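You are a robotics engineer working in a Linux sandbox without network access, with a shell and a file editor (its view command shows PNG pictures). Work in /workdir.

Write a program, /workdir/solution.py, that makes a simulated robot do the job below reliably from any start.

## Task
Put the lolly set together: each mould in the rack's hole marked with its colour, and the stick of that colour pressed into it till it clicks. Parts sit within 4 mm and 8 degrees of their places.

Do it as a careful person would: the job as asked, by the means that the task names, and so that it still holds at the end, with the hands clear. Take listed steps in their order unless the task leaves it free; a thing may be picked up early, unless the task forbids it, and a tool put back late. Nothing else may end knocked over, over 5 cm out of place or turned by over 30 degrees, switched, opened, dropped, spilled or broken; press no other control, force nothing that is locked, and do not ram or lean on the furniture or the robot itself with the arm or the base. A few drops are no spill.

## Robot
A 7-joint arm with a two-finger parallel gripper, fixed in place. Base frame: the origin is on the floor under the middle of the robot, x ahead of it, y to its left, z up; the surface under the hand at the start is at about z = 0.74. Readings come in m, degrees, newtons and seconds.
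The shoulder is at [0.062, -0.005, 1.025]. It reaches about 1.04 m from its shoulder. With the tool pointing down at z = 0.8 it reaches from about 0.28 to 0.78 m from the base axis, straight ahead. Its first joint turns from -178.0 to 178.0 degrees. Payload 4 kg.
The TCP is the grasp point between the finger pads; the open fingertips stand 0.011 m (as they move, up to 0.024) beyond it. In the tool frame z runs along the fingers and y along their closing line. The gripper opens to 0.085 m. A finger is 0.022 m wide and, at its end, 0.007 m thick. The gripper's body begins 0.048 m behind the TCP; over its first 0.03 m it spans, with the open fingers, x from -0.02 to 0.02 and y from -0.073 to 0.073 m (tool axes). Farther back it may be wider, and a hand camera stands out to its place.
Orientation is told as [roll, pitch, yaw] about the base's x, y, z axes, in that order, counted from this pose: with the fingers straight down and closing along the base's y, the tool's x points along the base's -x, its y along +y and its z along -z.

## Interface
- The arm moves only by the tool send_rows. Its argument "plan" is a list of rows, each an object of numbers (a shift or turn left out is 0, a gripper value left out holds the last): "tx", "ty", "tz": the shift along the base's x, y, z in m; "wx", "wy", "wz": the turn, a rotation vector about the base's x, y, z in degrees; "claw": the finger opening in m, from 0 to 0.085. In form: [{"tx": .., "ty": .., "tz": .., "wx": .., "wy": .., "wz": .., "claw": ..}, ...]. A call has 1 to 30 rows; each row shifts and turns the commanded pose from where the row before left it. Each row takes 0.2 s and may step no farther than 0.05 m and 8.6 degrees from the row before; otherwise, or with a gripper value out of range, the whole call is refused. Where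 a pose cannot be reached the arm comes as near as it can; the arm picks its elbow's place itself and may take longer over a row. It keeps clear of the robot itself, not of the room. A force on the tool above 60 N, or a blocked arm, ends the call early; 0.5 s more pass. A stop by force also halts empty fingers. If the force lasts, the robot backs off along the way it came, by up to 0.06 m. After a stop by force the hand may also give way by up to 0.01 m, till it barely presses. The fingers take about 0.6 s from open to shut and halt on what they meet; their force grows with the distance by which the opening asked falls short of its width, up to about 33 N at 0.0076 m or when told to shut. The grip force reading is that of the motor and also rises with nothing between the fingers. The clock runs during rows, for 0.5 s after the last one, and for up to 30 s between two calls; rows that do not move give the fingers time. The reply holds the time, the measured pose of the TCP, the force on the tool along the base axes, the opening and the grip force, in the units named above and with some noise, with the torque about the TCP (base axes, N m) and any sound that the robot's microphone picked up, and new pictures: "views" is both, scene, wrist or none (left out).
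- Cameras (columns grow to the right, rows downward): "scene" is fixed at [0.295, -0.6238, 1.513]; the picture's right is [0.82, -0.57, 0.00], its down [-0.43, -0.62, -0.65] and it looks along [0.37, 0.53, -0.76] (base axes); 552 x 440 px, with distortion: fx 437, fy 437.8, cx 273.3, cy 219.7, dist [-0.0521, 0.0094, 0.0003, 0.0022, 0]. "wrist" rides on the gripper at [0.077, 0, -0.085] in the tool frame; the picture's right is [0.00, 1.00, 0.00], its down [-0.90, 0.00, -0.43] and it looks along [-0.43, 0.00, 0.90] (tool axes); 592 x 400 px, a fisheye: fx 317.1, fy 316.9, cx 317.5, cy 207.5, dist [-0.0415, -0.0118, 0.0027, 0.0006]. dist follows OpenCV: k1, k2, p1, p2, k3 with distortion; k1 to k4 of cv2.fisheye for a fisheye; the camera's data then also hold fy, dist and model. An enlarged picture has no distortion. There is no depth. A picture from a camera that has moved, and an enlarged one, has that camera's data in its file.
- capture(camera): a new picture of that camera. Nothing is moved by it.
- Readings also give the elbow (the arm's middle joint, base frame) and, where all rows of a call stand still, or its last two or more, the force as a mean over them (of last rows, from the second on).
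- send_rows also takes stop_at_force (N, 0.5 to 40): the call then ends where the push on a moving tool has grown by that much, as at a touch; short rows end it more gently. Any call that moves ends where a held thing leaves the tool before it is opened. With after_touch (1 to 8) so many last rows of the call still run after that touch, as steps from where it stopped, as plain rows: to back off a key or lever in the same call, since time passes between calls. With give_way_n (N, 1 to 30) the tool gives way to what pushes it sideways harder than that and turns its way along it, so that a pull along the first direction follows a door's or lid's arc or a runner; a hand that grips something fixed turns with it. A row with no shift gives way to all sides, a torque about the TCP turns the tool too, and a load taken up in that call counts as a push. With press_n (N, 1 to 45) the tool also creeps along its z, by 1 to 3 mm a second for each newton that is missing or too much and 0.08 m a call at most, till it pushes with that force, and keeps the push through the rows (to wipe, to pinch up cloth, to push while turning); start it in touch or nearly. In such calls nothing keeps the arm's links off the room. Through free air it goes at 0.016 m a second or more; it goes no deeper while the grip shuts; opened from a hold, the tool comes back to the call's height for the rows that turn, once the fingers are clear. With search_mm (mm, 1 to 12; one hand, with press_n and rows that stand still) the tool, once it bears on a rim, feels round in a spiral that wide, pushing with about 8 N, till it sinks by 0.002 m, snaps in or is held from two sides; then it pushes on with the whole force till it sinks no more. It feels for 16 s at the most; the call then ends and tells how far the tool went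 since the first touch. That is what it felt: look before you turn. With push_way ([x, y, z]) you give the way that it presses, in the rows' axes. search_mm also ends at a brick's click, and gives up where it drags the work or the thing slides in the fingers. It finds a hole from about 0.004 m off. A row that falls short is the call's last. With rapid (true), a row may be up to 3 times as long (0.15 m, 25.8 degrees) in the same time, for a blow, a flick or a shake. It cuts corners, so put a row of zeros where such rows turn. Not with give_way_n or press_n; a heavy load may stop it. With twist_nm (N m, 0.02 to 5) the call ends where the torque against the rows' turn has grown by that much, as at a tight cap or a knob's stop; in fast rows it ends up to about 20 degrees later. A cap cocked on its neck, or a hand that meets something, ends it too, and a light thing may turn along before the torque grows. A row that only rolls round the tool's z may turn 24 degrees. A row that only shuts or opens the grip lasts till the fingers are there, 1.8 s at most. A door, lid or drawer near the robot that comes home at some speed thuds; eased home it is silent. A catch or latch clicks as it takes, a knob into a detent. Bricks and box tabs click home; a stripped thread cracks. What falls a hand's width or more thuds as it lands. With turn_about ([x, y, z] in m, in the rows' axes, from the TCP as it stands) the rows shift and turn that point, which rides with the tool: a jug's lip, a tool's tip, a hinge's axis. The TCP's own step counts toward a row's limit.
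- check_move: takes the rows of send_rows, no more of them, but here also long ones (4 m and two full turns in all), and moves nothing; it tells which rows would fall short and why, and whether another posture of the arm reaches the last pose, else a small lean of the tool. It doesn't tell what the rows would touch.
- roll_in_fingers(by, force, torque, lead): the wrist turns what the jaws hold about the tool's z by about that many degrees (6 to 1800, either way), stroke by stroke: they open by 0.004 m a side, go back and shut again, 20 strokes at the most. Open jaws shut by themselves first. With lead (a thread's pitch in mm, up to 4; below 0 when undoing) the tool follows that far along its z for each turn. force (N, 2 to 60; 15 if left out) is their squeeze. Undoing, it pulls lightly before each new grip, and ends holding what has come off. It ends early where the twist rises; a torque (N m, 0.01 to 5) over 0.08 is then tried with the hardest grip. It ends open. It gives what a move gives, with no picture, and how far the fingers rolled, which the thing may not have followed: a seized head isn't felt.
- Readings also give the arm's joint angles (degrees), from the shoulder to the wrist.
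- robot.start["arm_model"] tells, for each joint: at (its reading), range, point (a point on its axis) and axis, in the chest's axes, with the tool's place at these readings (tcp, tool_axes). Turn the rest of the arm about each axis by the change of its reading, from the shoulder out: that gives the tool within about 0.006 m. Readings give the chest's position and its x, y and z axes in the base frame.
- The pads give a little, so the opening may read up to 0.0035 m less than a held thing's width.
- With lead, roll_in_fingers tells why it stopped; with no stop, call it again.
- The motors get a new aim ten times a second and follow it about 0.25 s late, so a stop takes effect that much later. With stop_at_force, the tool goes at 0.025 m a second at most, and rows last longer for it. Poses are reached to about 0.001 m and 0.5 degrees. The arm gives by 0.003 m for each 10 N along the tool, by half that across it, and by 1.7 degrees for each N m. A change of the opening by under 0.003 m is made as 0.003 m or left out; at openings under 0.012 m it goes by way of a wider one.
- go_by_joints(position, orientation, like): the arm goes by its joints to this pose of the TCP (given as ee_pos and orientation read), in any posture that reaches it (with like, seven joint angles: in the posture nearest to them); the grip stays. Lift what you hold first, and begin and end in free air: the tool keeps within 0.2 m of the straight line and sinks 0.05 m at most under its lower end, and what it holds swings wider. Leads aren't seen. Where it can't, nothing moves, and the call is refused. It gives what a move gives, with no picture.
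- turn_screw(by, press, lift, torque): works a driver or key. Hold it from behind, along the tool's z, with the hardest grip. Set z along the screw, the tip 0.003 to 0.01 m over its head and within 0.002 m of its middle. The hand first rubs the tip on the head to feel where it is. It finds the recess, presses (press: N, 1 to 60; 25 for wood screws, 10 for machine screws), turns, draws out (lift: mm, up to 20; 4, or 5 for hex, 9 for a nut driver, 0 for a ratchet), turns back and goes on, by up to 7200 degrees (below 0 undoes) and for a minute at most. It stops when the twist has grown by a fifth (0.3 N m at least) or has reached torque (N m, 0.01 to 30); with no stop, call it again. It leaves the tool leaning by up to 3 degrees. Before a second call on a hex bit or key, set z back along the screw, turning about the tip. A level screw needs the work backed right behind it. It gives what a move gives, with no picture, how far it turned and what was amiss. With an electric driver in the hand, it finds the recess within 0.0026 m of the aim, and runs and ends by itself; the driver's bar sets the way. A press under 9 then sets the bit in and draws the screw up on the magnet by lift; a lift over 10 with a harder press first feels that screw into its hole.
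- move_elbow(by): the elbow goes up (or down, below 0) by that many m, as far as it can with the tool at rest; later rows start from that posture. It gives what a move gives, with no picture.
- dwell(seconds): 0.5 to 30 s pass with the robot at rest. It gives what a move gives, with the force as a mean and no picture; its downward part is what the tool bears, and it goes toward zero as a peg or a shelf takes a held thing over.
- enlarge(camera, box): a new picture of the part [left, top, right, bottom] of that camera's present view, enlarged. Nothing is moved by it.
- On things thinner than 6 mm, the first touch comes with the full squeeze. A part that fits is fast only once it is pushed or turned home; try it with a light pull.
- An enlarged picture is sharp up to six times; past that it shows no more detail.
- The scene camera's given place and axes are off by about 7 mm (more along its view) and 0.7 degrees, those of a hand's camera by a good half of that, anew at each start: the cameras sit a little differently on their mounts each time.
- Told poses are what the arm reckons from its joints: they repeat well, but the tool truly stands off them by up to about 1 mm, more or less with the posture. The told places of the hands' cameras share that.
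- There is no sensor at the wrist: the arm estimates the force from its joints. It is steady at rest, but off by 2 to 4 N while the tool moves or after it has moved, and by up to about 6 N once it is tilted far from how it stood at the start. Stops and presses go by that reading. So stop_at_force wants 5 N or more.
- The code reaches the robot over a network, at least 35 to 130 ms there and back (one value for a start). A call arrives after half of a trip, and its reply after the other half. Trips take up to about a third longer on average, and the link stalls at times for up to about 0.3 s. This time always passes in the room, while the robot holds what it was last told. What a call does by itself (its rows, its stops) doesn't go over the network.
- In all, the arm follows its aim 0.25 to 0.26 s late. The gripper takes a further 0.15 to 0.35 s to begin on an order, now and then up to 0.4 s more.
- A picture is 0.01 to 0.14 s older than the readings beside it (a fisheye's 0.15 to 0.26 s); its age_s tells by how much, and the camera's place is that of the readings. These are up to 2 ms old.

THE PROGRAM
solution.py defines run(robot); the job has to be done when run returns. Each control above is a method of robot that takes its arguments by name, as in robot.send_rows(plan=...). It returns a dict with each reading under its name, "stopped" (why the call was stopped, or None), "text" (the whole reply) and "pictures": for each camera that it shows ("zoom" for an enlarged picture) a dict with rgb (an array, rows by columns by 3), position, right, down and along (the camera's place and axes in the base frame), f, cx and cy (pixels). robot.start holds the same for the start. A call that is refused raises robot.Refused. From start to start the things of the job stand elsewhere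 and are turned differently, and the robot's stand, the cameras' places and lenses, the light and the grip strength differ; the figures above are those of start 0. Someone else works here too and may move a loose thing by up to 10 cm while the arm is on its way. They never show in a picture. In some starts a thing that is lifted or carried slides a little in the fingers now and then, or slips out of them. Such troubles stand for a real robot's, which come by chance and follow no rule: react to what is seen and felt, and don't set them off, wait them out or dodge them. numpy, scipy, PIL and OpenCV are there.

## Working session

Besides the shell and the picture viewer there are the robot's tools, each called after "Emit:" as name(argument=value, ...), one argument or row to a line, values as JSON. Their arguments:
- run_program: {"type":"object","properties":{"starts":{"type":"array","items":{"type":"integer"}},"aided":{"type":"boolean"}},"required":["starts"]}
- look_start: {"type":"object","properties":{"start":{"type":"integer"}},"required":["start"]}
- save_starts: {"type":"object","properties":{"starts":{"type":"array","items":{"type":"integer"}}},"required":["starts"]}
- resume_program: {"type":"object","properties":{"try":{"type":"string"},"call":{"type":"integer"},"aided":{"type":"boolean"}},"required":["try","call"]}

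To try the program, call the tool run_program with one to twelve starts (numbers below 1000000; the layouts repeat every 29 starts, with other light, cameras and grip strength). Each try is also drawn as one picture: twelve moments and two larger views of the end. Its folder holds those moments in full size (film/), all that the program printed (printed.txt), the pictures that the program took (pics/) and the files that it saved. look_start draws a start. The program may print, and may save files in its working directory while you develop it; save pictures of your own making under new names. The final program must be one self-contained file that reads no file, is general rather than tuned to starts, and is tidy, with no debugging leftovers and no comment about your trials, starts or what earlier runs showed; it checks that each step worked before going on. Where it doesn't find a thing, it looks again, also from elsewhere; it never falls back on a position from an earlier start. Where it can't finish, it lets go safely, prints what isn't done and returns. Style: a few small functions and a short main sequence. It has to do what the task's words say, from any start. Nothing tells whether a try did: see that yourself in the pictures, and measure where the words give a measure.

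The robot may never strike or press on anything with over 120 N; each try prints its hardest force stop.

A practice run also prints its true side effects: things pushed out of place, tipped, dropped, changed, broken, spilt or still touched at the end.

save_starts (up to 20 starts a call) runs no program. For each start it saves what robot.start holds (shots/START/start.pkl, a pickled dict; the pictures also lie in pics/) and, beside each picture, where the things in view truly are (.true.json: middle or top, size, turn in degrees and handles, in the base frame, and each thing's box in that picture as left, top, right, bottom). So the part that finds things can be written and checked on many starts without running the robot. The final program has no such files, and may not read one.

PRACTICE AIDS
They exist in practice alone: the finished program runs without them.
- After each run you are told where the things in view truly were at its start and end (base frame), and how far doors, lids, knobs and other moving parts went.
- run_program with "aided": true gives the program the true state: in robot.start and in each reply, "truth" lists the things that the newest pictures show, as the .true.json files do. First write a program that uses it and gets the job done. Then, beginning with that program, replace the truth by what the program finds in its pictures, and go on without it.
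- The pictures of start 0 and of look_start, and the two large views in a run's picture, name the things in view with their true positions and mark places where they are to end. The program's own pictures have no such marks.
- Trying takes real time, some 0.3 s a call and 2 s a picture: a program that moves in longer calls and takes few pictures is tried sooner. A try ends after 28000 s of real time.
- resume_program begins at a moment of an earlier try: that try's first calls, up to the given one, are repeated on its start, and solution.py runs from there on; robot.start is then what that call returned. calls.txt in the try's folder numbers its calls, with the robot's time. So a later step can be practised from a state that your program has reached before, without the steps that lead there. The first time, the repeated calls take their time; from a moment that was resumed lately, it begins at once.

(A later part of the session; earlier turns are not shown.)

Emit:
run_program(
  starts=[62,63,64,65,66,67,68,69,70,71,72,73],
  aided=true,
)

```text
start 62: the program ran to its end; ended at 44 s after 27 calls; force stops 0; side effects: none; picture: runs/008_start62/film.png
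truly, at the start (base frame, m): lolly rack middle [0.632, -0.172, 0.762], turned -91.0 degrees; yellow lolly mould middle [0.531, -0.505, 0.779], turned 106.0 degrees; green lolly mould middle [0.397, -0.121, 0.779], turned 82.0 degrees; orange lolly mould middle [0.753, -0.429, 0.779], turned -81.0 degrees; pink lolly mould middle [0.614, 0.193, 0.779], turned -32.0 degrees; purple lolly mould middle [0.447, 0.002, 0.779], turned 132.0 degrees; yellow lolly stick middle [0.708, -0.116, 0.767], turned 105.0 degrees; green lolly stick middle [0.641, 0.101, 0.767], turned -73.0 degrees; orange lolly stick middle [0.487, -0.403, 0.767], turned -132.0 degrees; pink lolly stick middle [0.446, -0.236, 0.767], turned -89.0 degrees; purple lolly stick middle [0.517, 0.188, 0.767], turned -54.0 degrees; stick drainer middle [0.537, -0.191, 0.772], turned -90.0 degrees
truly, at the end (base frame, m): lolly rack middle [0.632, -0.172, 0.762], turned -91.0 degrees; yellow lolly mould middle [0.531, -0.505, 0.779], turned 106.0 degrees; green lolly mould middle [0.397, -0.121, 0.779], turned 82.0 degrees; orange lolly mould middle [0.753, -0.429, 0.779], turned -81.0 degrees; pink lolly mould middle [0.614, 0.193, 0.779], turned -32.0 degrees; purple lolly mould middle [0.447, 0.002, 0.779], turned 132.0 degrees; yellow lolly stick middle [0.708, -0.116, 0.767], turned 105.0 degrees; green lolly stick middle [0.641, 0.101, 0.767], turned -73.0 degrees; orange lolly stick middle [0.487, -0.403, 0.767], turned -132.0 degrees; pink lolly stick middle [0.446, -0.236, 0.767], turned -89.0 degrees; purple lolly stick middle [0.517, 0.188, 0.767], turned -54.0 degrees; stick drainer middle [0.537, -0.191, 0.772], turned -90.0 degrees; leaflet middle [0.878, -0.114, 0.873], turned -91.0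 degrees

start 63: the program ran to its end; ended at 45 s after 27 calls; force stops 0; side effects: none; picture: runs/008_start63/film.png
truly, at the start (base frame, m): lolly rack middle [0.644, -0.188, 0.762], turned -98.0 degrees; yellow lolly mould middle [0.428, -0.1, 0.779], turned -21.0 degrees; green lolly mould middle [0.624, 0.195, 0.779], turned 169.0 degrees; orange lolly mould middle [0.688, -0.522, 0.779], turned 180.0 degrees; pink lolly mould middle [0.573, 0.119, 0.779], turned -111.0 degrees; purple lolly mould middle [0.682, 0.078, 0.779], turned -8.0 degrees; yellow lolly stick middle [0.416, -0.442, 0.767], turned -144.0 degrees; green lolly stick middle [0.456, -0.043, 0.767], turned -140.0 degrees; orange lolly stick middle [0.527, -0.451, 0.767], turned -178.0 degrees; pink lolly stick middle [0.756, -0.126, 0.767], turned 18.0 degrees; purple lolly stick middle [0.493, -0.287, 0.767], turned 3.0 degrees; stick drainer middle [0.534, -0.185, 0.772], turned -90.0 degrees
truly, at the end (base frame, m): lolly rack middle [0.644, -0.188, 0.762], turned -98.0 degrees; yellow lolly mould middle [0.428, -0.1, 0.779], turned -21.0 degrees; green lolly mould middle [0.624, 0.195, 0.779], turned 169.0 degrees; orange lolly mould middle [0.688, -0.522, 0.779], turned 180.0 degrees; pink lolly mould middle [0.573, 0.119, 0.779], turned -111.0 degrees; purple lolly mould middle [0.682, 0.078, 0.779], turned -8.0 degrees; yellow lolly stick middle [0.416, -0.442, 0.767], turned -144.0 degrees; green lolly stick middle [0.456, -0.043, 0.767], turned -140.0 degrees; orange lolly stick middle [0.527, -0.451, 0.767], turned -178.0 degrees; pink lolly stick middle [0.756, -0.126, 0.767], turned 18.0 degrees; purple lolly stick middle [0.493, -0.287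, 0.767], turned 3.0 degrees; stick drainer middle [0.534, -0.185, 0.772], turned -90.0 degrees; leaflet middle [0.929, -0.146, 0.873], turned -89.0 degrees

start 64: the program ran to its end; ended at 43 s after 27 calls; force stops 0; side effects: none; picture: runs/008_start64/film.png
truly, at the start (base frame, m): lolly rack middle [0.546, 0.454, 0.762], turned -51.0 degrees; yellow lolly mould middle [0.704, 0.253, 0.779], turned -46.0 degrees; green lolly mould middle [0.352, 0.579, 0.779], turned -15.0 degrees; orange lolly mould middle [0.74, 0.111, 0.779], turned 132.0 degrees; pink lolly mould middle [0.411, 0.249, 0.779], turned 34.0 degrees; purple lolly mould middle [0.233, 0.341, 0.779], turned 125.0 degrees; yellow lolly stick middle [0.562, 0.214, 0.767], turned -7.0 degrees; green lolly stick middle [0.256, 0.6, 0.767], turned -149.0 degrees; orange lolly stick middle [0.684, 0.039, 0.767], turned -54.0 degrees; pink lolly stick middle [0.66, 0.132, 0.767], turned -52.0 degrees; purple lolly stick middle [0.203, 0.503, 0.767], turned -142.0 degrees; stick drainer middle [0.508, 0.318, 0.772], turned -45.0 degrees
truly, at the end (base frame, m): lolly rack middle [0.546, 0.454, 0.762], turned -51.0 degrees; yellow lolly mould middle [0.704, 0.253, 0.779], turned -46.0 degrees; green lolly mould middle [0.352, 0.579, 0.779], turned -15.0 degrees; orange lolly mould middle [0.74, 0.111, 0.779], turned 132.0 degrees; pink lolly mould middle [0.411, 0.249, 0.779], turned 34.0 degrees; purple lolly mould middle [0.233, 0.341, 0.779], turned 125.0 degrees; yellow lolly stick middle [0.562, 0.214, 0.767], turned -7.0 degrees; green lolly stick middle [0.256, 0.6, 0.767], turned -149.0 degrees; orange lolly stick middle [0.684, 0.039, 0.767], turned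 -54.0 degrees; pink lolly stick middle [0.66, 0.132, 0.767], turned -52.0 degrees; purple lolly stick middle [0.203, 0.503, 0.767], turned -142.0 degrees; stick drainer middle [0.508, 0.318, 0.772], turned -45.0 degrees; leaflet middle [0.807, 0.519, 0.873], turned -46.0 degrees

start 65: the program ran to its end; ended at 43 s after 27 calls; force stops 0; side effects: none; picture: runs/008_start65/film.png
truly, at the start (base frame, m): lolly rack middle [0.638, 0.015, 0.762], turned -90.0 degrees; yellow lolly mould middle [0.482, -0.249, 0.779], turned 109.0 degrees; green lolly mould middle [0.695, 0.354, 0.779], turned -19.0 degrees; orange lolly mould middle [0.409, -0.285, 0.779], turned -98.0 degrees; pink lolly mould middle [0.749, 0.203, 0.779], turned 150.0 degrees; purple lolly mould middle [0.533, 0.308, 0.779], turned -25.0 degrees; yellow lolly stick middle [0.663, -0.28, 0.767], turned 105.0 degrees; green lolly stick middle [0.712, 0.024, 0.767], turned 145.0 degrees; orange lolly stick middle [0.512, -0.12, 0.767], turned 30.0 degrees; pink lolly stick middle [0.43, 0.12, 0.767], turned 154.0 degrees; purple lolly stick middle [0.483, -0.035, 0.767], turned 28.0 degrees; stick drainer middle [0.539, 0.023, 0.772], turned -90.0 degrees
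truly, at the end (base frame, m): lolly rack middle [0.638, 0.015, 0.762], turned -90.0 degrees; yellow lolly mould middle [0.482, -0.249, 0.779], turned 109.0 degrees; green lolly mould middle [0.695, 0.354, 0.779], turned -19.0 degrees; orange lolly mould middle [0.409, -0.285, 0.779], turned -98.0 degrees; pink lolly mould middle [0.749, 0.203, 0.779], turned 150.0 degrees; purple lolly mould middle [0.533, 0.308, 0.779], turned -25.0 degrees; yellow lolly stick middle [0.663, -0.28, 0.767], turned 105.0 degrees; green lolly stick middle [0.712, 0.024, 0.767], turned 145.0 degrees; orange lolly stick middle [0.512, -0.12, 0.767], turned 30.0 degrees; pink lolly stick middle [0.43, 0.12, 0.767], turned 154.0 degrees; purple lolly stick middle [0.483, -0.035, 0.767], turned 28.0 degrees; stick drainer middle [0.539, 0.023, 0.772], turned -90.0 degrees; leaflet middle [0.934, -0.025, 0.873], turned -89.0 degrees

start 66: the program ran to its end; ended at 44 s after 27 calls; force stops 0; side effects: none; picture: runs/008_start66/film.png
truly, at the start (base frame, m): lolly rack middle [0.724, 0.064, 0.762], turned 95.0 degrees; yellow lolly mould middle [0.412, 0.027, 0.779], turned -9.0 degrees; green lolly mould middle [0.426, 0.268, 0.779], turned 46.0 degrees; orange lolly mould middle [0.446, 0.143, 0.779], turned 135.0 degrees; pink lolly mould middle [0.565, 0.349, 0.779], turned -1.0 degrees; purple lolly mould middle [0.426, 0.417, 0.779], turned -95.0 degrees; yellow lolly stick middle [0.601, -0.153, 0.767], turned 180.0 degrees; green lolly stick middle [0.522, 0.221, 0.767], turned -138.0 degrees; orange lolly stick middle [0.54, -0.127, 0.767], turned 39.0 degrees; pink lolly stick middle [0.586, 0.079, 0.801], turned -90.0 degrees; purple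 lolly stick middle [0.682, 0.422, 0.767], turned 120.0 degrees; stick drainer middle [0.586, 0.079, 0.772], turned -90.0 degrees
truly, at the end (base frame, m): lolly rack middle [0.724, 0.064, 0.762], turned 95.0 degrees; yellow lolly mould middle [0.412, 0.027, 0.779], turned -9.0 degrees; green lolly mould middle [0.426, 0.268, 0.779], turned 46.0 degrees; orange lolly mould middle [0.446, 0.143, 0.779], turned 135.0 degrees; pink lolly mould middle [0.565, 0.349, 0.779], turned -1.0 degrees; purple lolly mould middle [0.426, 0.417, 0.779], turned -95.0 degrees; yellow lolly stick middle [0.601, -0.153, 0.767], turned 180.0 degrees; green lolly stick middle [0.522, 0.221, 0.767], turned -138.0 degrees; orange lolly stick middle [0.54, -0.127, 0.767], turned 39.0 degrees; pink lolly stick middle [0.586, 0.079, 0.801], turned -90.0 degrees; purple lolly stick middle [0.682, 0.422, 0.767], turned 120.0 degrees; stick drainer middle [0.586, 0.079, 0.772], turned -90.0 degrees; leaflet middle [0.912, 0.14, 0.873], turned -92.0 degrees

start 67: the program ran to its end; ended at 44 s after 27 calls; force stops 0; side effects: none; picture: runs/008_start67/film.png
truly, at the start (base frame, m): lolly rack middle [0.678, -0.064, 0.762], turned -95.0 degrees; yellow lolly mould middle [0.66, -0.36, 0.779], turned -84.0 degrees; green lolly mould middle [0.51, 0.158, 0.779], turned 71.0 degrees; orange lolly mould middle [0.598, -0.427, 0.779], turned 50.0 degrees; pink lolly mould middle [0.641, 0.342, 0.779], turned 97.0 degrees; purple lolly mould middle [0.7, 0.157, 0.779], turned -32.0 degrees; yellow lolly stick middle [0.548, -0.388, 0.767], turned -114.0 degrees; green lolly stick middle [0.634, 0.209, 0.767], turned 97.0 degrees; orange lolly stick middle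 [0.46, -0.107, 0.767], turned 53.0 degrees; pink lolly stick middle [0.48, -0.015, 0.767], turned -8.0 degrees; purple lolly stick middle [0.442, -0.283, 0.767], turned -135.0 degrees; stick drainer middle [0.539, -0.07, 0.772], turned -89.0 degrees
truly, at the end (base frame, m): lolly rack middle [0.678, -0.064, 0.762], turned -95.0 degrees; yellow lolly mould middle [0.66, -0.36, 0.779], turned -84.0 degrees; green lolly mould middle [0.51, 0.158, 0.779], turned 71.0 degrees; orange lolly mould middle [0.598, -0.427, 0.779], turned 50.0 degrees; pink lolly mould middle [0.641, 0.342, 0.779], turned 97.0 degrees; purple lolly mould middle [0.7, 0.157, 0.779], turned -32.0 degrees; yellow lolly stick middle [0.548, -0.388, 0.767], turned -114.0 degrees; green lolly stick middle [0.634, 0.209, 0.767], turned 97.0 degrees; orange lolly stick middle [0.46, -0.107, 0.767], turned 53.0 degrees; pink lolly stick middle [0.48, -0.015, 0.767], turned -8.0 degrees; purple lolly stick middle [0.442, -0.283, 0.767], turned -135.0 degrees; stick drainer middle [0.539, -0.07, 0.772], turned -89.0 degrees; leaflet middle [0.855, -0.046, 0.873], turned -89.0 degrees

start 68: the program ran to its end; ended at 43 s after 27 calls; force stops 0; side effects: none; picture: runs/008_start68/film.png
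truly, at the start (base frame, m): lolly rack middle [0.63, 0.028, 0.762], turned 91.0 degrees; yellow lolly mould middle [0.545, -0.32, 0.779], turned 118.0 degrees; green lolly mould middle [0.74, 0.156, 0.779], turned -72.0 degrees; orange lolly mould middle [0.477, -0.284, 0.779], turned 107.0 degrees; pink lolly mould middle [0.76, -0.027, 0.779], turned 120.0 degrees; purple lolly mould middle [0.763, 0.075, 0.779], turned 150.0 degrees; yellow lolly stick middle [0.741, -0.111, 0.767], turned 50.0 degrees; green lolly stick middle [0.493, 0.297, 0.767], turned -88.0 degrees; orange lolly stick middle [0.464, 0.004, 0.767], turned 121.0 degrees; pink lolly stick middle [0.427, 0.158, 0.767], turned -55.0 degrees; purple lolly stick middle [0.679, 0.296, 0.767], turned -62.0 degrees; stick drainer middle [0.504, 0.045, 0.772], turned -80.0 degrees
truly, at the end (base frame, m): lolly rack middle [0.63, 0.028, 0.762], turned 91.0 degrees; yellow lolly mould middle [0.545, -0.32, 0.779], turned 118.0 degrees; green lolly mould middle [0.74, 0.156, 0.779], turned -72.0 degrees; orange lolly mould middle [0.477, -0.284, 0.779], turned 107.0 degrees; pink lolly mould middle [0.76, -0.027, 0.779], turned 120.0 degrees; purple lolly mould middle [0.763, 0.075, 0.779], turned 150.0 degrees; yellow lolly stick middle [0.741, -0.111, 0.767], turned 50.0 degrees; green lolly stick middle [0.493, 0.297, 0.767], turned -88.0 degrees; orange lolly stick middle [0.464, 0.004, 0.767], turned 121.0 degrees; pink lolly stick middle [0.427, 0.158, 0.767], turned -55.0 degrees; purple lolly stick middle [0.679, 0.296, 0.767], turned -62.0 degrees; stick drainer middle [0.504, 0.045, 0.772], turned -80.0 degrees; leaflet middle [0.928, -0.018, 0.873], turned -91.0 degrees

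start 69: the program ran to its end; ended at 46 s after 27 calls; force stops 0; side effects: none; picture: runs/008_start69/film.png
truly, at the start (base frame, m): lolly rack middle [0.644, -0.104, 0.762], turned -91.0 degrees; yellow lolly mould middle [0.466, -0.313, 0.779], turned 158.0 degrees; green lolly mould middle [0.73, -0.057, 0.779], turned 32.0 degrees; orange lolly mould middle [0.657, -0.336, 0.779], turned 138.0 degrees; pink lolly mould middle [0.702, 0.182, 0.779], turned 104.0 degrees; purple lolly mould middle [0.536, 0.242, 0.779], turned -126.0 degrees; yellow lolly stick middle [0.497, -0.173, 0.767], turned -45.0 degrees; green lolly stick middle [0.575, 0.159, 0.767], turned 93.0 degrees; orange lolly stick middle [0.482, -0.227, 0.767], turned 5.0 degrees; pink lolly stick middle [0.459, -0.058, 0.767], turned 40.0 degrees; purple lolly stick middle [0.427, 0.072, 0.767], turned 114.0 degrees; stick drainer middle [0.534, -0.085, 0.772], turned -90.0 degrees
truly, at the end (base frame, m): lolly rack middle [0.644, -0.104, 0.762], turned -91.0 degrees; yellow lolly mould middle [0.466, -0.313, 0.779], turned 158.0 degrees; green lolly mould middle [0.73, -0.057, 0.779], turned 32.0 degrees; orange lolly mould middle [0.657, -0.336, 0.779], turned 138.0 degrees; pink lolly mould middle [0.702, 0.182, 0.779], turned 104.0 degrees; purple lolly mould middle [0.536, 0.242, 0.779], turned -126.0 degrees; yellow lolly stick middle [0.497, -0.173, 0.767], turned -45.0 degrees; green lolly stick middle [0.575, 0.159, 0.767], turned 93.0 degrees; orange lolly stick middle [0.482, -0.227, 0.767], turned 5.0 degrees; pink lolly stick middle [0.459, -0.058, 0.767], turned 40.0 degrees; purple lolly stick middle [0.427, 0.072, 0.767], turned 114.0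 degrees; stick drainer middle [0.534, -0.085, 0.772], turned -90.0 degrees; leaflet middle [0.87, -0.152, 0.873], turned -90.0 degrees

start 70: the program ran to its end; ended at 43 s after 27 calls; force stops 0; side effects: none; picture: runs/008_start70/film.png
truly, at the start (base frame, m): lolly rack middle [0.655, -0.086, 0.762], turned -78.0 degrees; yellow lolly mould middle [0.425, -0.248, 0.779], turned 150.0 degrees; green lolly mould middle [0.439, -0.063, 0.779], turned 100.0 degrees; orange lolly mould middle [0.497, -0.315, 0.779], turned 74.0 degrees; pink lolly mould middle [0.623, 0.234, 0.779], turned -2.0 degrees; purple lolly mould middle [0.501, 0.224, 0.779], turned 123.0 degrees; yellow lolly stick middle [0.721, 0.063, 0.767], turned -67.0 degrees; green lolly stick middle [0.568, 0.314, 0.767], turned -122.0 degrees; orange lolly stick middle [0.606, -0.38, 0.767], turned 127.0 degrees; pink lolly stick middle [0.747, -0.058, 0.767], turned -57.0 degrees; purple lolly stick middle [0.459, 0.116, 0.767], turned 111.0 degrees; stick drainer middle [0.534, -0.085, 0.772], turned -90.0 degrees
truly, at the end (base frame, m): lolly rack middle [0.655, -0.086, 0.762], turned -78.0 degrees; yellow lolly mould middle [0.425, -0.248, 0.779], turned 150.0 degrees; green lolly mould middle [0.439, -0.063, 0.779], turned 100.0 degrees; orange lolly mould middle [0.497, -0.315, 0.779], turned 74.0 degrees; pink lolly mould middle [0.623, 0.234, 0.779], turned -2.0 degrees; purple lolly mould middle [0.501, 0.224, 0.779], turned 123.0 degrees; yellow lolly stick middle [0.721, 0.063, 0.767], turned -67.0 degrees; green lolly stick middle [0.568, 0.314, 0.767], turned -122.0 degrees; orange lolly stick middle [0.606, -0.38, 0.767], turned 127.0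 degrees; pink lolly stick middle [0.747, -0.058, 0.767], turned -57.0 degrees; purple lolly stick middle [0.459, 0.116, 0.767], turned 111.0 degrees; stick drainer middle [0.534, -0.085, 0.772], turned -90.0 degrees; leaflet middle [0.901, -0.135, 0.873], turned -91.0 degrees

start 71: the program ran to its end; ended at 44 s after 27 calls; force stops 0; side effects: none; picture: runs/008_start71/film.png
truly, at the start (base frame, m): lolly rack middle [0.548, 0.427, 0.762], turned -42.0 degrees; yellow lolly mould middle [0.787, 0.377, 0.779], turned -113.0 degrees; green lolly mould middle [0.246, 0.495, 0.779], turned 51.0 degrees; orange lolly mould middle [0.571, 0.111, 0.779], turned -25.0 degrees; pink lolly mould middle [0.319, 0.653, 0.779], turned -105.0 degrees; purple lolly mould middle [0.296, 0.596, 0.779], turned 22.0 degrees; yellow lolly stick middle [0.51, 0.263, 0.767], turned 143.0 degrees; green lolly stick middle [0.433, 0.292, 0.767], turned 55.0 degrees; orange lolly stick middle [0.766, 0.153, 0.767], turned 12.0 degrees; pink lolly stick middle [0.323, 0.351, 0.767], turned -138.0 degrees; purple lolly stick middle [0.393, 0.602, 0.767], turned -38.0 degrees; stick drainer middle [0.473, 0.353, 0.772], turned -45.0 degrees
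truly, at the end (base frame, m): lolly rack middle [0.548, 0.427, 0.762], turned -42.0 degrees; yellow lolly mould middle [0.787, 0.377, 0.779], turned -113.0 degrees; green lolly mould middle [0.246, 0.495, 0.779], turned 51.0 degrees; orange lolly mould middle [0.571, 0.111, 0.779], turned -25.0 degrees; pink lolly mould middle [0.319, 0.653, 0.779], turned -105.0 degrees; purple lolly mould middle [0.296, 0.596, 0.779], turned 22.0 degrees; yellow lolly stick middle [0.51, 0.263, 0.767], turned 143.0 degrees; green lolly stick middle [0.433, 0.292, 0.767], turned 55.0 degrees; orange lolly stick middle [0.766, 0.153, 0.767], turned 12.0 degrees; pink lolly stick middle [0.323, 0.351, 0.767], turned -138.0 degrees; purple lolly stick middle [0.393, 0.602, 0.767], turned -38.0 degrees; stick drainer middle [0.473, 0.353, 0.772], turned -45.0 degrees; leaflet middle [0.781, 0.599, 0.873], turned -45.0 degrees

start 72: the program ran to its end; ended at 44 s after 27 calls; force stops 0; side effects: none; picture: runs/008_start72/film.png
truly, at the start (base frame, m): lolly rack middle [0.651, 0.431, 0.762], turned -53.0 degrees; yellow lolly mould middle [0.753, 0.156, 0.779], turned 129.0 degrees; green lolly mould middle [0.384, 0.509, 0.779], turned -168.0 degrees; orange lolly mould middle [0.692, 0.08, 0.779], turned 26.0 degrees; pink lolly mould middle [0.317, 0.58, 0.779], turned 63.0 degrees; purple lolly mould middle [0.278, 0.279, 0.779], turned 74.0 degrees; yellow lolly stick middle [0.535, 0.165, 0.767], turned 56.0 degrees; green lolly stick middle [0.63, 0.205, 0.767], turned 19.0 degrees; orange lolly stick middle [0.588, 0.065, 0.767], turned 106.0 degrees; pink lolly stick middle [0.77, 0.09, 0.767], turned -168.0 degrees; purple lolly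 stick middle [0.395, 0.263, 0.767], turned -170.0 degrees; stick drainer middle [0.519, 0.246, 0.772], turned -49.0 degrees
truly, at the end (base frame, m): lolly rack middle [0.651, 0.431, 0.762], turned -53.0 degrees; yellow lolly mould middle [0.753, 0.156, 0.779], turned 129.0 degrees; green lolly mould middle [0.384, 0.509, 0.779], turned -168.0 degrees; orange lolly mould middle [0.692, 0.08, 0.779], turned 26.0 degrees; pink lolly mould middle [0.317, 0.58, 0.779], turned 63.0 degrees; purple lolly mould middle [0.278, 0.279, 0.779], turned 74.0 degrees; yellow lolly stick middle [0.535, 0.165, 0.767], turned 56.0 degrees; green lolly stick middle [0.63, 0.205, 0.767], turned 19.0 degrees; orange lolly stick middle [0.588, 0.065, 0.767], turned 106.0 degrees; pink lolly stick middle [0.77, 0.09, 0.767], turned -168.0 degrees; purple lolly stick middle [0.395, 0.263, 0.767], turned -170.0 degrees; stick drainer middle [0.519, 0.246, 0.772], turned -49.0 degrees; leaflet middle [0.789, 0.579, 0.873], turned -49.0 degrees

start 73: the program ran to its end; ended at 43 s after 27 calls; force stops 0; side effects: none; picture: runs/008_start73/film.png
truly, at the start (base frame, m): lolly rack middle [0.689, -0.046, 0.762], turned -82.0 degrees; yellow lolly mould middle [0.358, -0.284, 0.779], turned 93.0 degrees; green lolly mould middle [0.722, 0.26, 0.779], turned 86.0 degrees; orange lolly mould middle [0.637, -0.301, 0.779], turned 28.0 degrees; pink lolly mould middle [0.475, 0.281, 0.779], turned -39.0 degrees; purple lolly mould middle [0.64, 0.213, 0.779], turned -64.0 degrees; yellow lolly stick middle [0.446, -0.214, 0.767], turned -115.0 degrees; green lolly stick middle [0.457, -0.024, 0.767], turned 27.0 degrees; orange lolly stick middle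 [0.572, -0.187, 0.767], turned -89.0 degrees; pink lolly stick middle [0.562, -0.441, 0.767], turned -87.0 degrees; purple lolly stick middle [0.454, 0.102, 0.763], turned -104.0 degrees; stick drainer middle [0.534, -0.085, 0.772], turned -90.0 degrees
truly, at the end (base frame, m): lolly rack middle [0.689, -0.046, 0.762], turned -82.0 degrees; yellow lolly mould middle [0.358, -0.284, 0.779], turned 93.0 degrees; green lolly mould middle [0.722, 0.26, 0.779], turned 86.0 degrees; orange lolly mould middle [0.637, -0.301, 0.779], turned 28.0 degrees; pink lolly mould middle [0.475, 0.281, 0.779], turned -39.0 degrees; purple lolly mould middle [0.64, 0.213, 0.779], turned -64.0 degrees; yellow lolly stick middle [0.446, -0.214, 0.767], turned -115.0 degrees; green lolly stick middle [0.457, -0.024, 0.767], turned 27.0 degrees; orange lolly stick middle [0.572, -0.187, 0.767], turned -89.0 degrees; pink lolly stick middle [0.562, -0.441, 0.767], turned -87.0 degrees; purple lolly stick middle [0.454, 0.102, 0.763], turned -104.0 degrees; stick drainer middle [0.534, -0.085, 0.772], turned -90.0 degrees; leaflet middle [0.907, -0.028, 0.873], turned -94.0 degrees
```

Emit:
run_program(
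  starts=[74,75,76,77,78,79,80,81,82,83,84,85],
  aided=true,
)

```text
start 74: the program ran to its end; ended at 44 s after 27 calls; force stops 0; side effects: none; picture: runs/009_start74/film.png
truly, at the start (base frame, m): lolly rack middle [0.598, 0.411, 0.762], turned -59.0 degrees; yellow lolly mould middle [0.734, 0.148, 0.779], turned -51.0 degrees; green lolly mould middle [0.43, 0.232, 0.779], turned -155.0 degrees; orange lolly mould middle [0.781, 0.09, 0.779], turned -136.0 degrees; pink lolly mould middle [0.4, 0.302, 0.779], turned -173.0 degrees; purple lolly mould middle [0.221, 0.565, 0.779], turned 18.0 degrees; yellow lolly stick middle [0.78, 0.294, 0.767], turned 126.0 degrees; green lolly stick middle [0.373, 0.554, 0.767], turned 36.0 degrees; orange lolly stick middle [0.641, 0.072, 0.767], turned -176.0 degrees; pink lolly stick middle [0.585, 0.086, 0.767], turned -119.0 degrees; purple lolly stick middle [0.401, 0.626, 0.767], turned 36.0 degrees; stick drainer middle [0.508, 0.318, 0.772], turned -45.0 degrees
truly, at the end (base frame, m): lolly rack middle [0.598, 0.411, 0.762], turned -59.0 degrees; yellow lolly mould middle [0.734, 0.148, 0.779], turned -51.0 degrees; green lolly mould middle [0.43, 0.232, 0.779], turned -155.0 degrees; orange lolly mould middle [0.781, 0.09, 0.779], turned -136.0 degrees; pink lolly mould middle [0.4, 0.302, 0.779], turned -173.0 degrees; purple lolly mould middle [0.221, 0.565, 0.779], turned 18.0 degrees; yellow lolly stick middle [0.78, 0.294, 0.767], turned 126.0 degrees; green lolly stick middle [0.373, 0.554, 0.767], turned 36.0 degrees; orange lolly stick middle [0.641, 0.072, 0.767], turned -176.0 degrees; pink lolly stick middle [0.585, 0.086, 0.767], turned -119.0 degrees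; purple lolly stick middle [0.401, 0.626, 0.767], turned 36.0 degrees; stick drainer middle [0.508, 0.318, 0.772], turned -45.0 degrees; leaflet middle [0.833, 0.502, 0.873], turned -50.0 degrees

start 75: the program ran to its end; ended at 42 s after 27 calls; force stops 0; side effects: none; picture: runs/009_start75/film.png
truly, at the start (base frame, m): lolly rack middle [0.681, 0.35, 0.762], turned 135.0 degrees; yellow lolly mould middle [0.849, 0.152, 0.779], turned 138.0 degrees; green lolly mould middle [0.226, 0.511, 0.779], turned -130.0 degrees; orange lolly mould middle [0.65, 0.056, 0.779], turned -7.0 degrees; pink lolly mould middle [0.473, 0.544, 0.779], turned -45.0 degrees; purple lolly mould middle [0.404, 0.473, 0.779], turned 122.0 degrees; yellow lolly stick middle [0.534, 0.218, 0.767], turned -90.0 degrees; green lolly stick middle [0.351, 0.604, 0.767], turned 164.0 degrees; orange lolly stick middle [0.434, 0.311, 0.767], turned 143.0 degrees; pink lolly stick middle [0.368, 0.413, 0.764], turned 6.0 degrees; purple lolly stick middle [0.544, 0.125, 0.767], turned -150.0 degrees; stick drainer middle [0.546, 0.283, 0.772], turned -55.0 degrees
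truly, at the end (base frame, m): lolly rack middle [0.681, 0.35, 0.762], turned 135.0 degrees; yellow lolly mould middle [0.849, 0.152, 0.779], turned 138.0 degrees; green lolly mould middle [0.226, 0.511, 0.779], turned -130.0 degrees; orange lolly mould middle [0.65, 0.056, 0.779], turned -7.0 degrees; pink lolly mould middle [0.473, 0.544, 0.779], turned -45.0 degrees; purple lolly mould middle [0.404, 0.473, 0.779], turned 122.0 degrees; yellow lolly stick middle [0.534, 0.218, 0.767], turned -90.0 degrees; green lolly stick middle [0.351, 0.604, 0.767], turned 164.0 degrees; orange lolly stick middle [0.434, 0.311, 0.767], turned 143.0 degrees; pink lolly stick middle [0.368, 0.413, 0.764], turned 6.0 degrees; purple lolly stick middle [0.544, 0.125, 0.767], turned -150.0 degrees; stick drainer middle [0.546, 0.283, 0.772], turned -55.0 degrees; leaflet middle [0.817, 0.595, 0.873], turned -42.0 degrees

start 76: the program ran to its end; ended at 44 s after 27 calls; force stops 0; side effects: none; picture: runs/009_start76/film.png
truly, at the start (base frame, m): lolly rack middle [0.754, 0.332, 0.762], turned 142.0 degrees; yellow lolly mould middle [0.582, 0.025, 0.779], turned -178.0 degrees; green lolly mould middle [0.524, 0.537, 0.779], turned 61.0 degrees; orange lolly mould middle [0.758, 0.013, 0.779], turned -169.0 degrees; pink lolly mould middle [0.274, 0.528, 0.779], turned -147.0 degrees; purple lolly mould middle [0.41, 0.313, 0.779], turned -29.0 degrees; yellow lolly stick middle [0.55, 0.344, 0.767], turned 21.0 degrees; green lolly stick middle [0.307, 0.428, 0.767], turned -108.0 degrees; orange lolly stick middle [0.603, 0.166, 0.767], turned 155.0 degrees; pink lolly stick middle [0.515, 0.44, 0.767], turned 46.0 degrees; purple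 lolly stick middle [0.754, 0.17, 0.767], turned 78.0 degrees; stick drainer middle [0.544, 0.282, 0.772], turned -45.0 degrees
truly, at the end (base frame, m): lolly rack middle [0.754, 0.332, 0.762], turned 142.0 degrees; yellow lolly mould middle [0.582, 0.025, 0.779], turned -178.0 degrees; green lolly mould middle [0.524, 0.537, 0.779], turned 61.0 degrees; orange lolly mould middle [0.758, 0.013, 0.779], turned -169.0 degrees; pink lolly mould middle [0.274, 0.528, 0.779], turned -147.0 degrees; purple lolly mould middle [0.41, 0.313, 0.779], turned -29.0 degrees; yellow lolly stick middle [0.55, 0.344, 0.767], turned 21.0 degrees; green lolly stick middle [0.307, 0.428, 0.767], turned -108.0 degrees; orange lolly stick middle [0.603, 0.166, 0.767], turned 155.0 degrees; pink lolly stick middle [0.515, 0.44, 0.767], turned 46.0 degrees; purple lolly stick middle [0.754, 0.17, 0.767], turned 78.0 degrees; stick drainer middle [0.544, 0.282, 0.772], turned -45.0 degrees; leaflet middle [0.855, 0.513, 0.873], turned -42.0 degrees

start 77: the program ran to its end; ended at 44 s after 27 calls; force stops 0; side effects: none; picture: runs/009_start77/film.png
truly, at the start (base frame, m): lolly rack middle [0.634, 0.071, 0.762], turned -90.0 degrees; yellow lolly mould middle [0.396, -0.077, 0.779], turned 125.0 degrees; green lolly mould middle [0.628, 0.295, 0.779], turned -167.0 degrees; orange lolly mould middle [0.537, -0.232, 0.779], turned 16.0 degrees; pink lolly mould middle [0.453, 0.485, 0.779], turned 85.0 degrees; purple lolly mould middle [0.444, 0.4, 0.779], turned 10.0 degrees; yellow lolly stick middle [0.482, 0.249, 0.767], turned -24.0 degrees; green lolly stick middle [0.493, 0.129, 0.767], turned 104.0 degrees; orange lolly stick middle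 [0.594, -0.229, 0.767], turned -131.0 degrees; pink lolly stick middle [0.694, -0.167, 0.767], turned 75.0 degrees; purple lolly stick middle [0.714, -0.045, 0.766], turned 168.0 degrees; stick drainer middle [0.534, 0.115, 0.772], turned -90.0 degrees
truly, at the end (base frame, m): lolly rack middle [0.634, 0.071, 0.762], turned -90.0 degrees; yellow lolly mould middle [0.396, -0.077, 0.779], turned 125.0 degrees; green lolly mould middle [0.628, 0.295, 0.779], turned -167.0 degrees; orange lolly mould middle [0.537, -0.232, 0.779], turned 16.0 degrees; pink lolly mould middle [0.453, 0.485, 0.779], turned 85.0 degrees; purple lolly mould middle [0.444, 0.4, 0.779], turned 10.0 degrees; yellow lolly stick middle [0.482, 0.249, 0.767], turned -24.0 degrees; green lolly stick middle [0.493, 0.129, 0.767], turned 104.0 degrees; orange lolly stick middle [0.594, -0.229, 0.767], turned -131.0 degrees; pink lolly stick middle [0.694, -0.167, 0.767], turned 75.0 degrees; purple lolly stick middle [0.714, -0.045, 0.766], turned 168.0 degrees; stick drainer middle [0.534, 0.115, 0.772], turned -90.0 degrees; leaflet middle [0.916, 0.077, 0.873], turned -87.0 degrees

start 78: the program ran to its end; ended at 43 s after 27 calls; force stops 0; side effects: none; picture: runs/009_start78/film.png
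truly, at the start (base frame, m): lolly rack middle [0.695, -0.17, 0.762], turned -66.0 degrees; yellow lolly mould middle [0.407, -0.201, 0.779], turned -139.0 degrees; green lolly mould middle [0.521, 0.253, 0.779], turned -92.0 degrees; orange lolly mould middle [0.489, -0.402, 0.779], turned -29.0 degrees; pink lolly mould middle [0.546, 0.124, 0.779], turned -154.0 degrees; purple lolly mould middle [0.598, 0.194, 0.779], turned 73.0 degrees; yellow lolly stick middle [0.5, -0.142, 0.767], turned 44.0 degrees; green lolly stick middle [0.695, 0.126, 0.767], turned 124.0 degrees; orange lolly stick middle [0.536, -0.053, 0.801], turned -93.0 degrees; pink lolly stick middle [0.475, 0.1, 0.767], turned -59.0 degrees; purple lolly stick middle [0.453, 0.045, 0.767], turned 62.0 degrees; stick drainer middle [0.534, -0.135, 0.772], turned -90.0 degrees
truly, at the end (base frame, m): lolly rack middle [0.695, -0.17, 0.762], turned -66.0 degrees; yellow lolly mould middle [0.407, -0.201, 0.779], turned -139.0 degrees; green lolly mould middle [0.521, 0.253, 0.779], turned -92.0 degrees; orange lolly mould middle [0.489, -0.402, 0.779], turned -29.0 degrees; pink lolly mould middle [0.546, 0.124, 0.779], turned -154.0 degrees; purple lolly mould middle [0.598, 0.194, 0.779], turned 73.0 degrees; yellow lolly stick middle [0.5, -0.142, 0.767], turned 44.0 degrees; green lolly stick middle [0.695, 0.126, 0.767], turned 124.0 degrees; orange lolly stick middle [0.536, -0.053, 0.801], turned -93.0 degrees; pink lolly stick middle [0.475, 0.1, 0.767], turned -59.0 degrees; purple lolly stick middle [0.453, 0.045, 0.767], turned 62.0 degrees; stick drainer middle [0.534, -0.135, 0.772], turned -90.0 degrees; leaflet middle [0.936, -0.14, 0.873], turned -90.0 degrees

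start 79: the program ran to its end; ended at 44 s after 27 calls; force stops 0; side effects: none; picture: runs/009_start79/film.png
truly, at the start (base frame, m): lolly rack middle [0.637, -0.089, 0.762], turned -92.0 degrees; yellow lolly mould middle [0.551, -0.421, 0.779], turned -40.0 degrees; green lolly mould middle [0.689, 0.25, 0.779], turned -160.0 degrees; orange lolly mould middle [0.73, -0.184, 0.779], turned 107.0 degrees; pink lolly mould middle [0.71, 0.158, 0.779], turned -171.0 degrees; purple lolly mould middle [0.398, 0.012, 0.779], turned 34.0 degrees; yellow lolly stick middle [0.42, -0.19, 0.767], turned 150.0 degrees; green lolly stick middle [0.534, 0.312, 0.767], turned 153.0 degrees; orange lolly stick middle [0.684, -0.408, 0.767], turned 2.0 degrees; pink lolly stick middle [0.479, -0.063, 0.767], turned 49.0 degrees; purple lolly stick middle [0.479, 0.187, 0.767], turned -4.0 degrees; stick drainer middle [0.518, -0.155, 0.772], turned -88.0 degrees
truly, at the end (base frame, m): lolly rack middle [0.637, -0.089, 0.762], turned -92.0 degrees; yellow lolly mould middle [0.551, -0.421, 0.779], turned -40.0 degrees; green lolly mould middle [0.689, 0.25, 0.779], turned -160.0 degrees; orange lolly mould middle [0.73, -0.184, 0.779], turned 107.0 degrees; pink lolly mould middle [0.71, 0.158, 0.779], turned -171.0 degrees; purple lolly mould middle [0.398, 0.012, 0.779], turned 34.0 degrees; yellow lolly stick middle [0.42, -0.19, 0.767], turned 150.0 degrees; green lolly stick middle [0.534, 0.312, 0.767], turned 153.0 degrees; orange lolly stick middle [0.684, -0.408, 0.767], turned 2.0 degrees; pink lolly stick middle [0.479, -0.063, 0.767], turned 49.0 degrees; purple lolly stick middle [0.479, 0.187, 0.767], turned -4.0 degrees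; stick drainer middle [0.518, -0.155, 0.772], turned -88.0 degrees; leaflet middle [0.905, -0.071, 0.873], turned -98.0 degrees

start 80: the program ran to its end; ended at 45 s after 27 calls; force stops 0; side effects: none; picture: runs/009_start80/film.png
truly, at the start (base frame, m): lolly rack middle [0.684, 0.08, 0.762], turned -95.0 degrees; yellow lolly mould middle [0.591, -0.157, 0.779], turned -87.0 degrees; green lolly mould middle [0.605, 0.391, 0.779], turned -42.0 degrees; orange lolly mould middle [0.523, -0.191, 0.779], turned 70.0 degrees; pink lolly mould middle [0.44, 0.316, 0.779], turned 54.0 degrees; purple lolly mould middle [0.529, 0.334, 0.779], turned 12.0 degrees; yellow lolly stick middle [0.495, 0.003, 0.767], turned 21.0 degrees; green lolly stick middle [0.675, 0.331, 0.767], turned -33.0 degrees; orange lolly stick middle [0.643, -0.346, 0.767], turned -56.0 degrees; pink lolly stick middle [0.453, 0.157, 0.767], turned 18.0 degrees; purple lolly stick middle [0.445, 0.223, 0.766], turned -108.0 degrees; stick drainer middle [0.534, 0.087, 0.772], turned -77.0 degrees
truly, at the end (base frame, m): lolly rack middle [0.684, 0.08, 0.762], turned -95.0 degrees; yellow lolly mould middle [0.591, -0.157, 0.779], turned -87.0 degrees; green lolly mould middle [0.605, 0.391, 0.779], turned -42.0 degrees; orange lolly mould middle [0.523, -0.191, 0.779], turned 70.0 degrees; pink lolly mould middle [0.44, 0.316, 0.779], turned 54.0 degrees; purple lolly mould middle [0.529, 0.334, 0.779], turned 12.0 degrees; yellow lolly stick middle [0.495, 0.003, 0.767], turned 21.0 degrees; green lolly stick middle [0.675, 0.331, 0.767], turned -33.0 degrees; orange lolly stick middle [0.643, -0.346, 0.767], turned -56.0 degrees; pink lolly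 stick middle [0.453, 0.157, 0.767], turned 18.0 degrees; purple lolly stick middle [0.445, 0.223, 0.766], turned -108.0 degrees; stick drainer middle [0.534, 0.087, 0.772], turned -77.0 degrees; leaflet middle [0.886, -0.049, 0.873], turned -83.0 degrees

start 81: the program ran to its end; ended at 44 s after 27 calls; force stops 0; side effects: none; picture: runs/009_start81/film.png
truly, at the start (base frame, m): lolly rack middle [0.662, -0.192, 0.762], turned -92.0 degrees; yellow lolly mould middle [0.772, -0.352, 0.779], turned -25.0 degrees; green lolly mould middle [0.474, 0.063, 0.779], turned -109.0 degrees; orange lolly mould middle [0.587, -0.464, 0.779], turned 121.0 degrees; pink lolly mould middle [0.428, 0.163, 0.779], turned 153.0 degrees; purple lolly mould middle [0.575, 0.197, 0.779], turned 39.0 degrees; yellow lolly stick middle [0.752, -0.096, 0.767], turned 100.0 degrees; green lolly stick middle [0.643, 0.07, 0.767], turned -93.0 degrees; orange lolly stick middle [0.485, -0.063, 0.767], turned 172.0 degrees; pink lolly stick middle [0.734, -0.22, 0.767], turned -137.0 degrees; purple lolly stick middle [0.428, -0.168, 0.767], turned 148.0 degrees; stick drainer middle [0.549, -0.167, 0.772], turned -85.0 degrees
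truly, at the end (base frame, m): lolly rack middle [0.662, -0.192, 0.762], turned -92.0 degrees; yellow lolly mould middle [0.772, -0.352, 0.779], turned -25.0 degrees; green lolly mould middle [0.474, 0.063, 0.779], turned -109.0 degrees; orange lolly mould middle [0.587, -0.464, 0.779], turned 121.0 degrees; pink lolly mould middle [0.428, 0.163, 0.779], turned 153.0 degrees; purple lolly mould middle [0.575, 0.197, 0.779], turned 39.0 degrees; yellow lolly stick middle [0.752, -0.096, 0.767], turned 100.0 degrees; green lolly stick middle [0.643, 0.07, 0.767], turned -93.0 degrees; orange lolly stick middle [0.485, -0.063, 0.767], turned 172.0 degrees; pink lolly stick middle [0.734, -0.22, 0.767], turned -137.0 degrees; purple lolly stick middle [0.428, -0.168, 0.767], turned 148.0 degrees; stick drainer middle [0.549, -0.167, 0.772], turned -85.0 degrees; leaflet middle [0.931, -0.201, 0.873], turned -91.0 degrees

start 82: the program ran to its end; ended at 44 s after 27 calls; force stops 0; side effects: none; picture: runs/009_start82/film.png
truly, at the start (base frame, m): lolly rack middle [0.725, -0.009, 0.762], turned 76.0 degrees; yellow lolly mould middle [0.685, -0.405, 0.779], turned 157.0 degrees; green lolly mould middle [0.442, 0.155, 0.779], turned 134.0 degrees; orange lolly mould middle [0.716, -0.281, 0.779], turned -13.0 degrees; pink lolly mould middle [0.694, 0.238, 0.779], turned -175.0 degrees; purple lolly mould middle [0.582, 0.229, 0.779], turned 69.0 degrees; yellow lolly stick middle [0.615, -0.014, 0.767], turned 48.0 degrees; green lolly stick middle [0.545, 0.332, 0.767], turned -129.0 degrees; orange lolly stick middle [0.581, -0.309, 0.767], turned -61.0 degrees; pink lolly stick middle [0.45, -0.126, 0.767], turned -82.0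 degrees; purple lolly stick middle [0.421, -0.202, 0.767], turned -159.0 degrees; stick drainer middle [0.534, -0.035, 0.772], turned -90.0 degrees
truly, at the end (base frame, m): lolly rack middle [0.725, -0.009, 0.762], turned 76.0 degrees; yellow lolly mould middle [0.685, -0.405, 0.779], turned 157.0 degrees; green lolly mould middle [0.442, 0.155, 0.779], turned 134.0 degrees; orange lolly mould middle [0.716, -0.281, 0.779], turned -13.0 degrees; pink lolly mould middle [0.694, 0.238, 0.779], turned -175.0 degrees; purple lolly mould middle [0.582, 0.229, 0.779], turned 69.0 degrees; yellow lolly stick middle [0.615, -0.014, 0.767], turned 48.0 degrees; green lolly stick middle [0.545, 0.332, 0.767], turned -129.0 degrees; orange lolly stick middle [0.581, -0.309, 0.767], turned -61.0 degrees; pink lolly stick middle [0.45, -0.126, 0.767], turned -82.0 degrees; purple lolly stick middle [0.421, -0.202, 0.767], turned -159.0 degrees; stick drainer middle [0.534, -0.035, 0.772], turned -90.0 degrees; leaflet middle [0.933, -0.035, 0.873], turned -90.0 degrees

start 83: the program ran to its end; ended at 44 s after 27 calls; force stops 0; side effects: none; picture: runs/009_start83/film.png
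truly, at the start (base frame, m): lolly rack middle [0.376, -0.542, 0.762], turned -126.0 degrees; yellow lolly mould middle [0.082, -0.651, 0.779], turned -176.0 degrees; green lolly mould middle [0.537, -0.237, 0.779], turned 26.0 degrees; orange lolly mould middle [0.279, -0.787, 0.779], turned 108.0 degrees; pink lolly mould middle [0.496, -0.111, 0.779], turned -148.0 degrees; purple lolly mould middle [0.657, -0.339, 0.779], turned 79.0 degrees; yellow lolly stick middle [0.529, -0.455, 0.767], turned 145.0 degrees; green lolly stick middle [0.267, -0.411, 0.767], turned 153.0 degrees; orange lolly stick middle [0.082, -0.513, 0.767], turned 92.0 degrees; pink lolly stick middle [0.181, -0.461, 0.767], turned 81.0 degrees; purple lolly stick middle [0.378, -0.688, 0.767], turned -128.0 degrees; stick drainer middle [0.317, -0.438, 0.772], turned -135.0 degrees
truly, at the end (base frame, m): lolly rack middle [0.376, -0.542, 0.762], turned -126.0 degrees; yellow lolly mould middle [0.082, -0.651, 0.779], turned -176.0 degrees; green lolly mould middle [0.537, -0.237, 0.779], turned 26.0 degrees; orange lolly mould middle [0.279, -0.787, 0.779], turned 108.0 degrees; pink lolly mould middle [0.496, -0.111, 0.779], turned -148.0 degrees; purple lolly mould middle [0.657, -0.339, 0.779], turned 79.0 degrees; yellow lolly stick middle [0.529, -0.455, 0.767], turned 145.0 degrees; green lolly stick middle [0.267, -0.411, 0.767], turned 153.0 degrees; orange lolly stick middle [0.082, -0.513, 0.767], turned 92.0 degrees; pink lolly stick middle [0.181, -0.461, 0.767], turned 81.0 degrees; purple lolly stick middle [0.378, -0.688, 0.767], turned -128.0 degrees; stick drainer middle [0.317, -0.438, 0.772], turned -135.0 degrees; leaflet middle [0.643, -0.673, 0.873],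 turned -135.0 degrees

start 84: the program ran to its end; ended at 44 s after 27 calls; force stops 0; side effects: none; picture: runs/009_start84/film.png
truly, at the start (base frame, m): lolly rack middle [0.594, 0.464, 0.762], turned 109.0 degrees; yellow lolly mould middle [0.782, 0.324, 0.779], turned -135.0 degrees; green lolly mould middle [0.327, 0.298, 0.779], turned 96.0 degrees; orange lolly mould middle [0.69, 0.24, 0.779], turned -77.0 degrees; pink lolly mould middle [0.44, 0.286, 0.779], turned 57.0 degrees; purple lolly mould middle [0.239, 0.337, 0.779], turned -33.0 degrees; yellow lolly stick middle [0.781, 0.143, 0.767], turned 175.0 degrees; green lolly stick middle [0.539, 0.247, 0.767], turned 40.0 degrees; orange lolly stick middle [0.601, 0.145, 0.767], turned -21.0 degrees; pink lolly stick middle [0.613, 0.031, 0.767], turned -107.0 degrees; purple lolly stick middle [0.333, 0.407, 0.767], turned 5.0 degrees; stick drainer middle [0.508, 0.318, 0.772], turned -45.0 degrees
truly, at the end (base frame, m): lolly rack middle [0.594, 0.464, 0.762], turned 109.0 degrees; yellow lolly mould middle [0.782, 0.324, 0.779], turned -135.0 degrees; green lolly mould middle [0.327, 0.298, 0.779], turned 96.0 degrees; orange lolly mould middle [0.69, 0.24, 0.779], turned -77.0 degrees; pink lolly mould middle [0.44, 0.286, 0.779], turned 57.0 degrees; purple lolly mould middle [0.239, 0.337, 0.779], turned -33.0 degrees; yellow lolly stick middle [0.781, 0.143, 0.767], turned 175.0 degrees; green lolly stick middle [0.539, 0.247, 0.767], turned 40.0 degrees; orange lolly stick middle [0.601, 0.145, 0.767], turned -21.0 degrees; pink lolly stick middle [0.613, 0.031, 0.767], turned -107.0 degrees; purple lolly stick middle [0.333, 0.407, 0.767],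 turned 5.0 degrees; stick drainer middle [0.508, 0.318, 0.772], turned -45.0 degrees; leaflet middle [0.783, 0.597, 0.873], turned -44.0 degrees

start 85: the program ran to its end; ended at 44 s after 27 calls; force stops 0; side effects: none; picture: runs/009_start85/film.png
truly, at the start (base frame, m): lolly rack middle [0.607, -0.019, 0.762], turned -102.0 degrees; yellow lolly mould middle [0.737, -0.267, 0.779], turned -147.0 degrees; green lolly mould middle [0.637, 0.225, 0.779], turned -131.0 degrees; orange lolly mould middle [0.656, -0.423, 0.779], turned 124.0 degrees; pink lolly mould middle [0.72, -0.054, 0.779], turned 81.0 degrees; purple lolly mould middle [0.347, 0.174, 0.779], turned 110.0 degrees; yellow lolly stick middle [0.46, -0.094, 0.767], turned 14.0 degrees; green lolly stick middle [0.594, 0.328, 0.767], turned -116.0 degrees; orange lolly stick middle [0.455, -0.01, 0.767], turned 21.0 degrees; pink lolly stick middle [0.472, -0.245, 0.767], turned -101.0 degrees; purple lolly stick middle [0.466, 0.104, 0.767], turned -31.0 degrees; stick drainer middle [0.506, 0.003, 0.772], turned -102.0 degrees; leaflet middle [0.873, 0.019, 0.873], turned -87.0 degrees
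truly, at the end (base frame, m): lolly rack middle [0.607, -0.019, 0.762], turned -102.0 degrees; yellow lolly mould middle [0.737, -0.267, 0.779], turned -147.0 degrees; green lolly mould middle [0.637, 0.225, 0.779], turned -131.0 degrees; orange lolly mould middle [0.656, -0.423, 0.779], turned 124.0 degrees; pink lolly mould middle [0.72, -0.054, 0.779], turned 81.0 degrees; purple lolly mould middle [0.347, 0.174, 0.779], turned 110.0 degrees; yellow lolly stick middle [0.46, -0.094, 0.767], turned 14.0 degrees; green lolly stick middle [0.594, 0.328, 0.767], turned -116.0 degrees; orange lolly stick middle [0.455, -0.01, 0.767], turned 21.0 degrees; pink lolly stick middle [0.472, -0.245, 0.767], turned -101.0 degrees; purple lolly stick middle [0.466, 0.104, 0.767], turned -31.0 degrees; stick drainer middle [0.506, 0.003, 0.772], turned -102.0 degrees; leaflet middle [0.873, 0.019, 0.873], turned -87.0 degrees
```

Emit:
run_program(
  starts=[86],
  aided=true,
)

```text
start 86: the program ran to its end; ended at 44 s after 27 calls; force stops 0; side effects: none; picture: runs/010_start86/film.png
truly, at the start (base frame, m): lolly rack middle [0.638, -0.085, 0.762], turned -90.0 degrees; yellow lolly mould middle [0.738, -0.32, 0.779], turned -59.0 degrees; green lolly mould middle [0.453, 0.177, 0.779], turned 75.0 degrees; orange lolly mould middle [0.533, -0.349, 0.779], turned 135.0 degrees; pink lolly mould middle [0.574, 0.219, 0.779], turned 8.0 degrees; purple lolly mould middle [0.637, 0.311, 0.779], turned 153.0 degrees; yellow lolly stick middle [0.591, -0.336, 0.767], turned -137.0 degrees; green lolly stick middle [0.436, 0.08, 0.767], turned 156.0 degrees; orange lolly stick middle [0.413, -0.266, 0.767], turned 43.0 degrees; pink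 lolly stick middle [0.722, -0.039, 0.766], turned 156.0 degrees; purple lolly stick middle [0.746, -0.208, 0.767], turned 24.0 degrees; stick drainer middle [0.501, -0.081, 0.772], turned -95.0 degrees
truly, at the end (base frame, m): lolly rack middle [0.638, -0.085, 0.762], turned -90.0 degrees; yellow lolly mould middle [0.738, -0.32, 0.779], turned -59.0 degrees; green lolly mould middle [0.453, 0.177, 0.779], turned 75.0 degrees; orange lolly mould middle [0.533, -0.349, 0.779], turned 135.0 degrees; pink lolly mould middle [0.574, 0.219, 0.779], turned 8.0 degrees; purple lolly mould middle [0.637, 0.311, 0.779], turned 153.0 degrees; yellow lolly stick middle [0.591, -0.336, 0.767], turned -137.0 degrees; green lolly stick middle [0.436, 0.08, 0.767], turned 156.0 degrees; orange lolly stick middle [0.413, -0.266, 0.767], turned 43.0 degrees; pink lolly stick middle [0.722, -0.039, 0.766], turned 156.0 degrees; purple lolly stick middle [0.746, -0.208, 0.767], turned 24.0 degrees; stick drainer middle [0.501, -0.081, 0.772], turned -95.0 degrees; leaflet middle [0.901, -0.035, 0.873], turned -88.0 degrees
```

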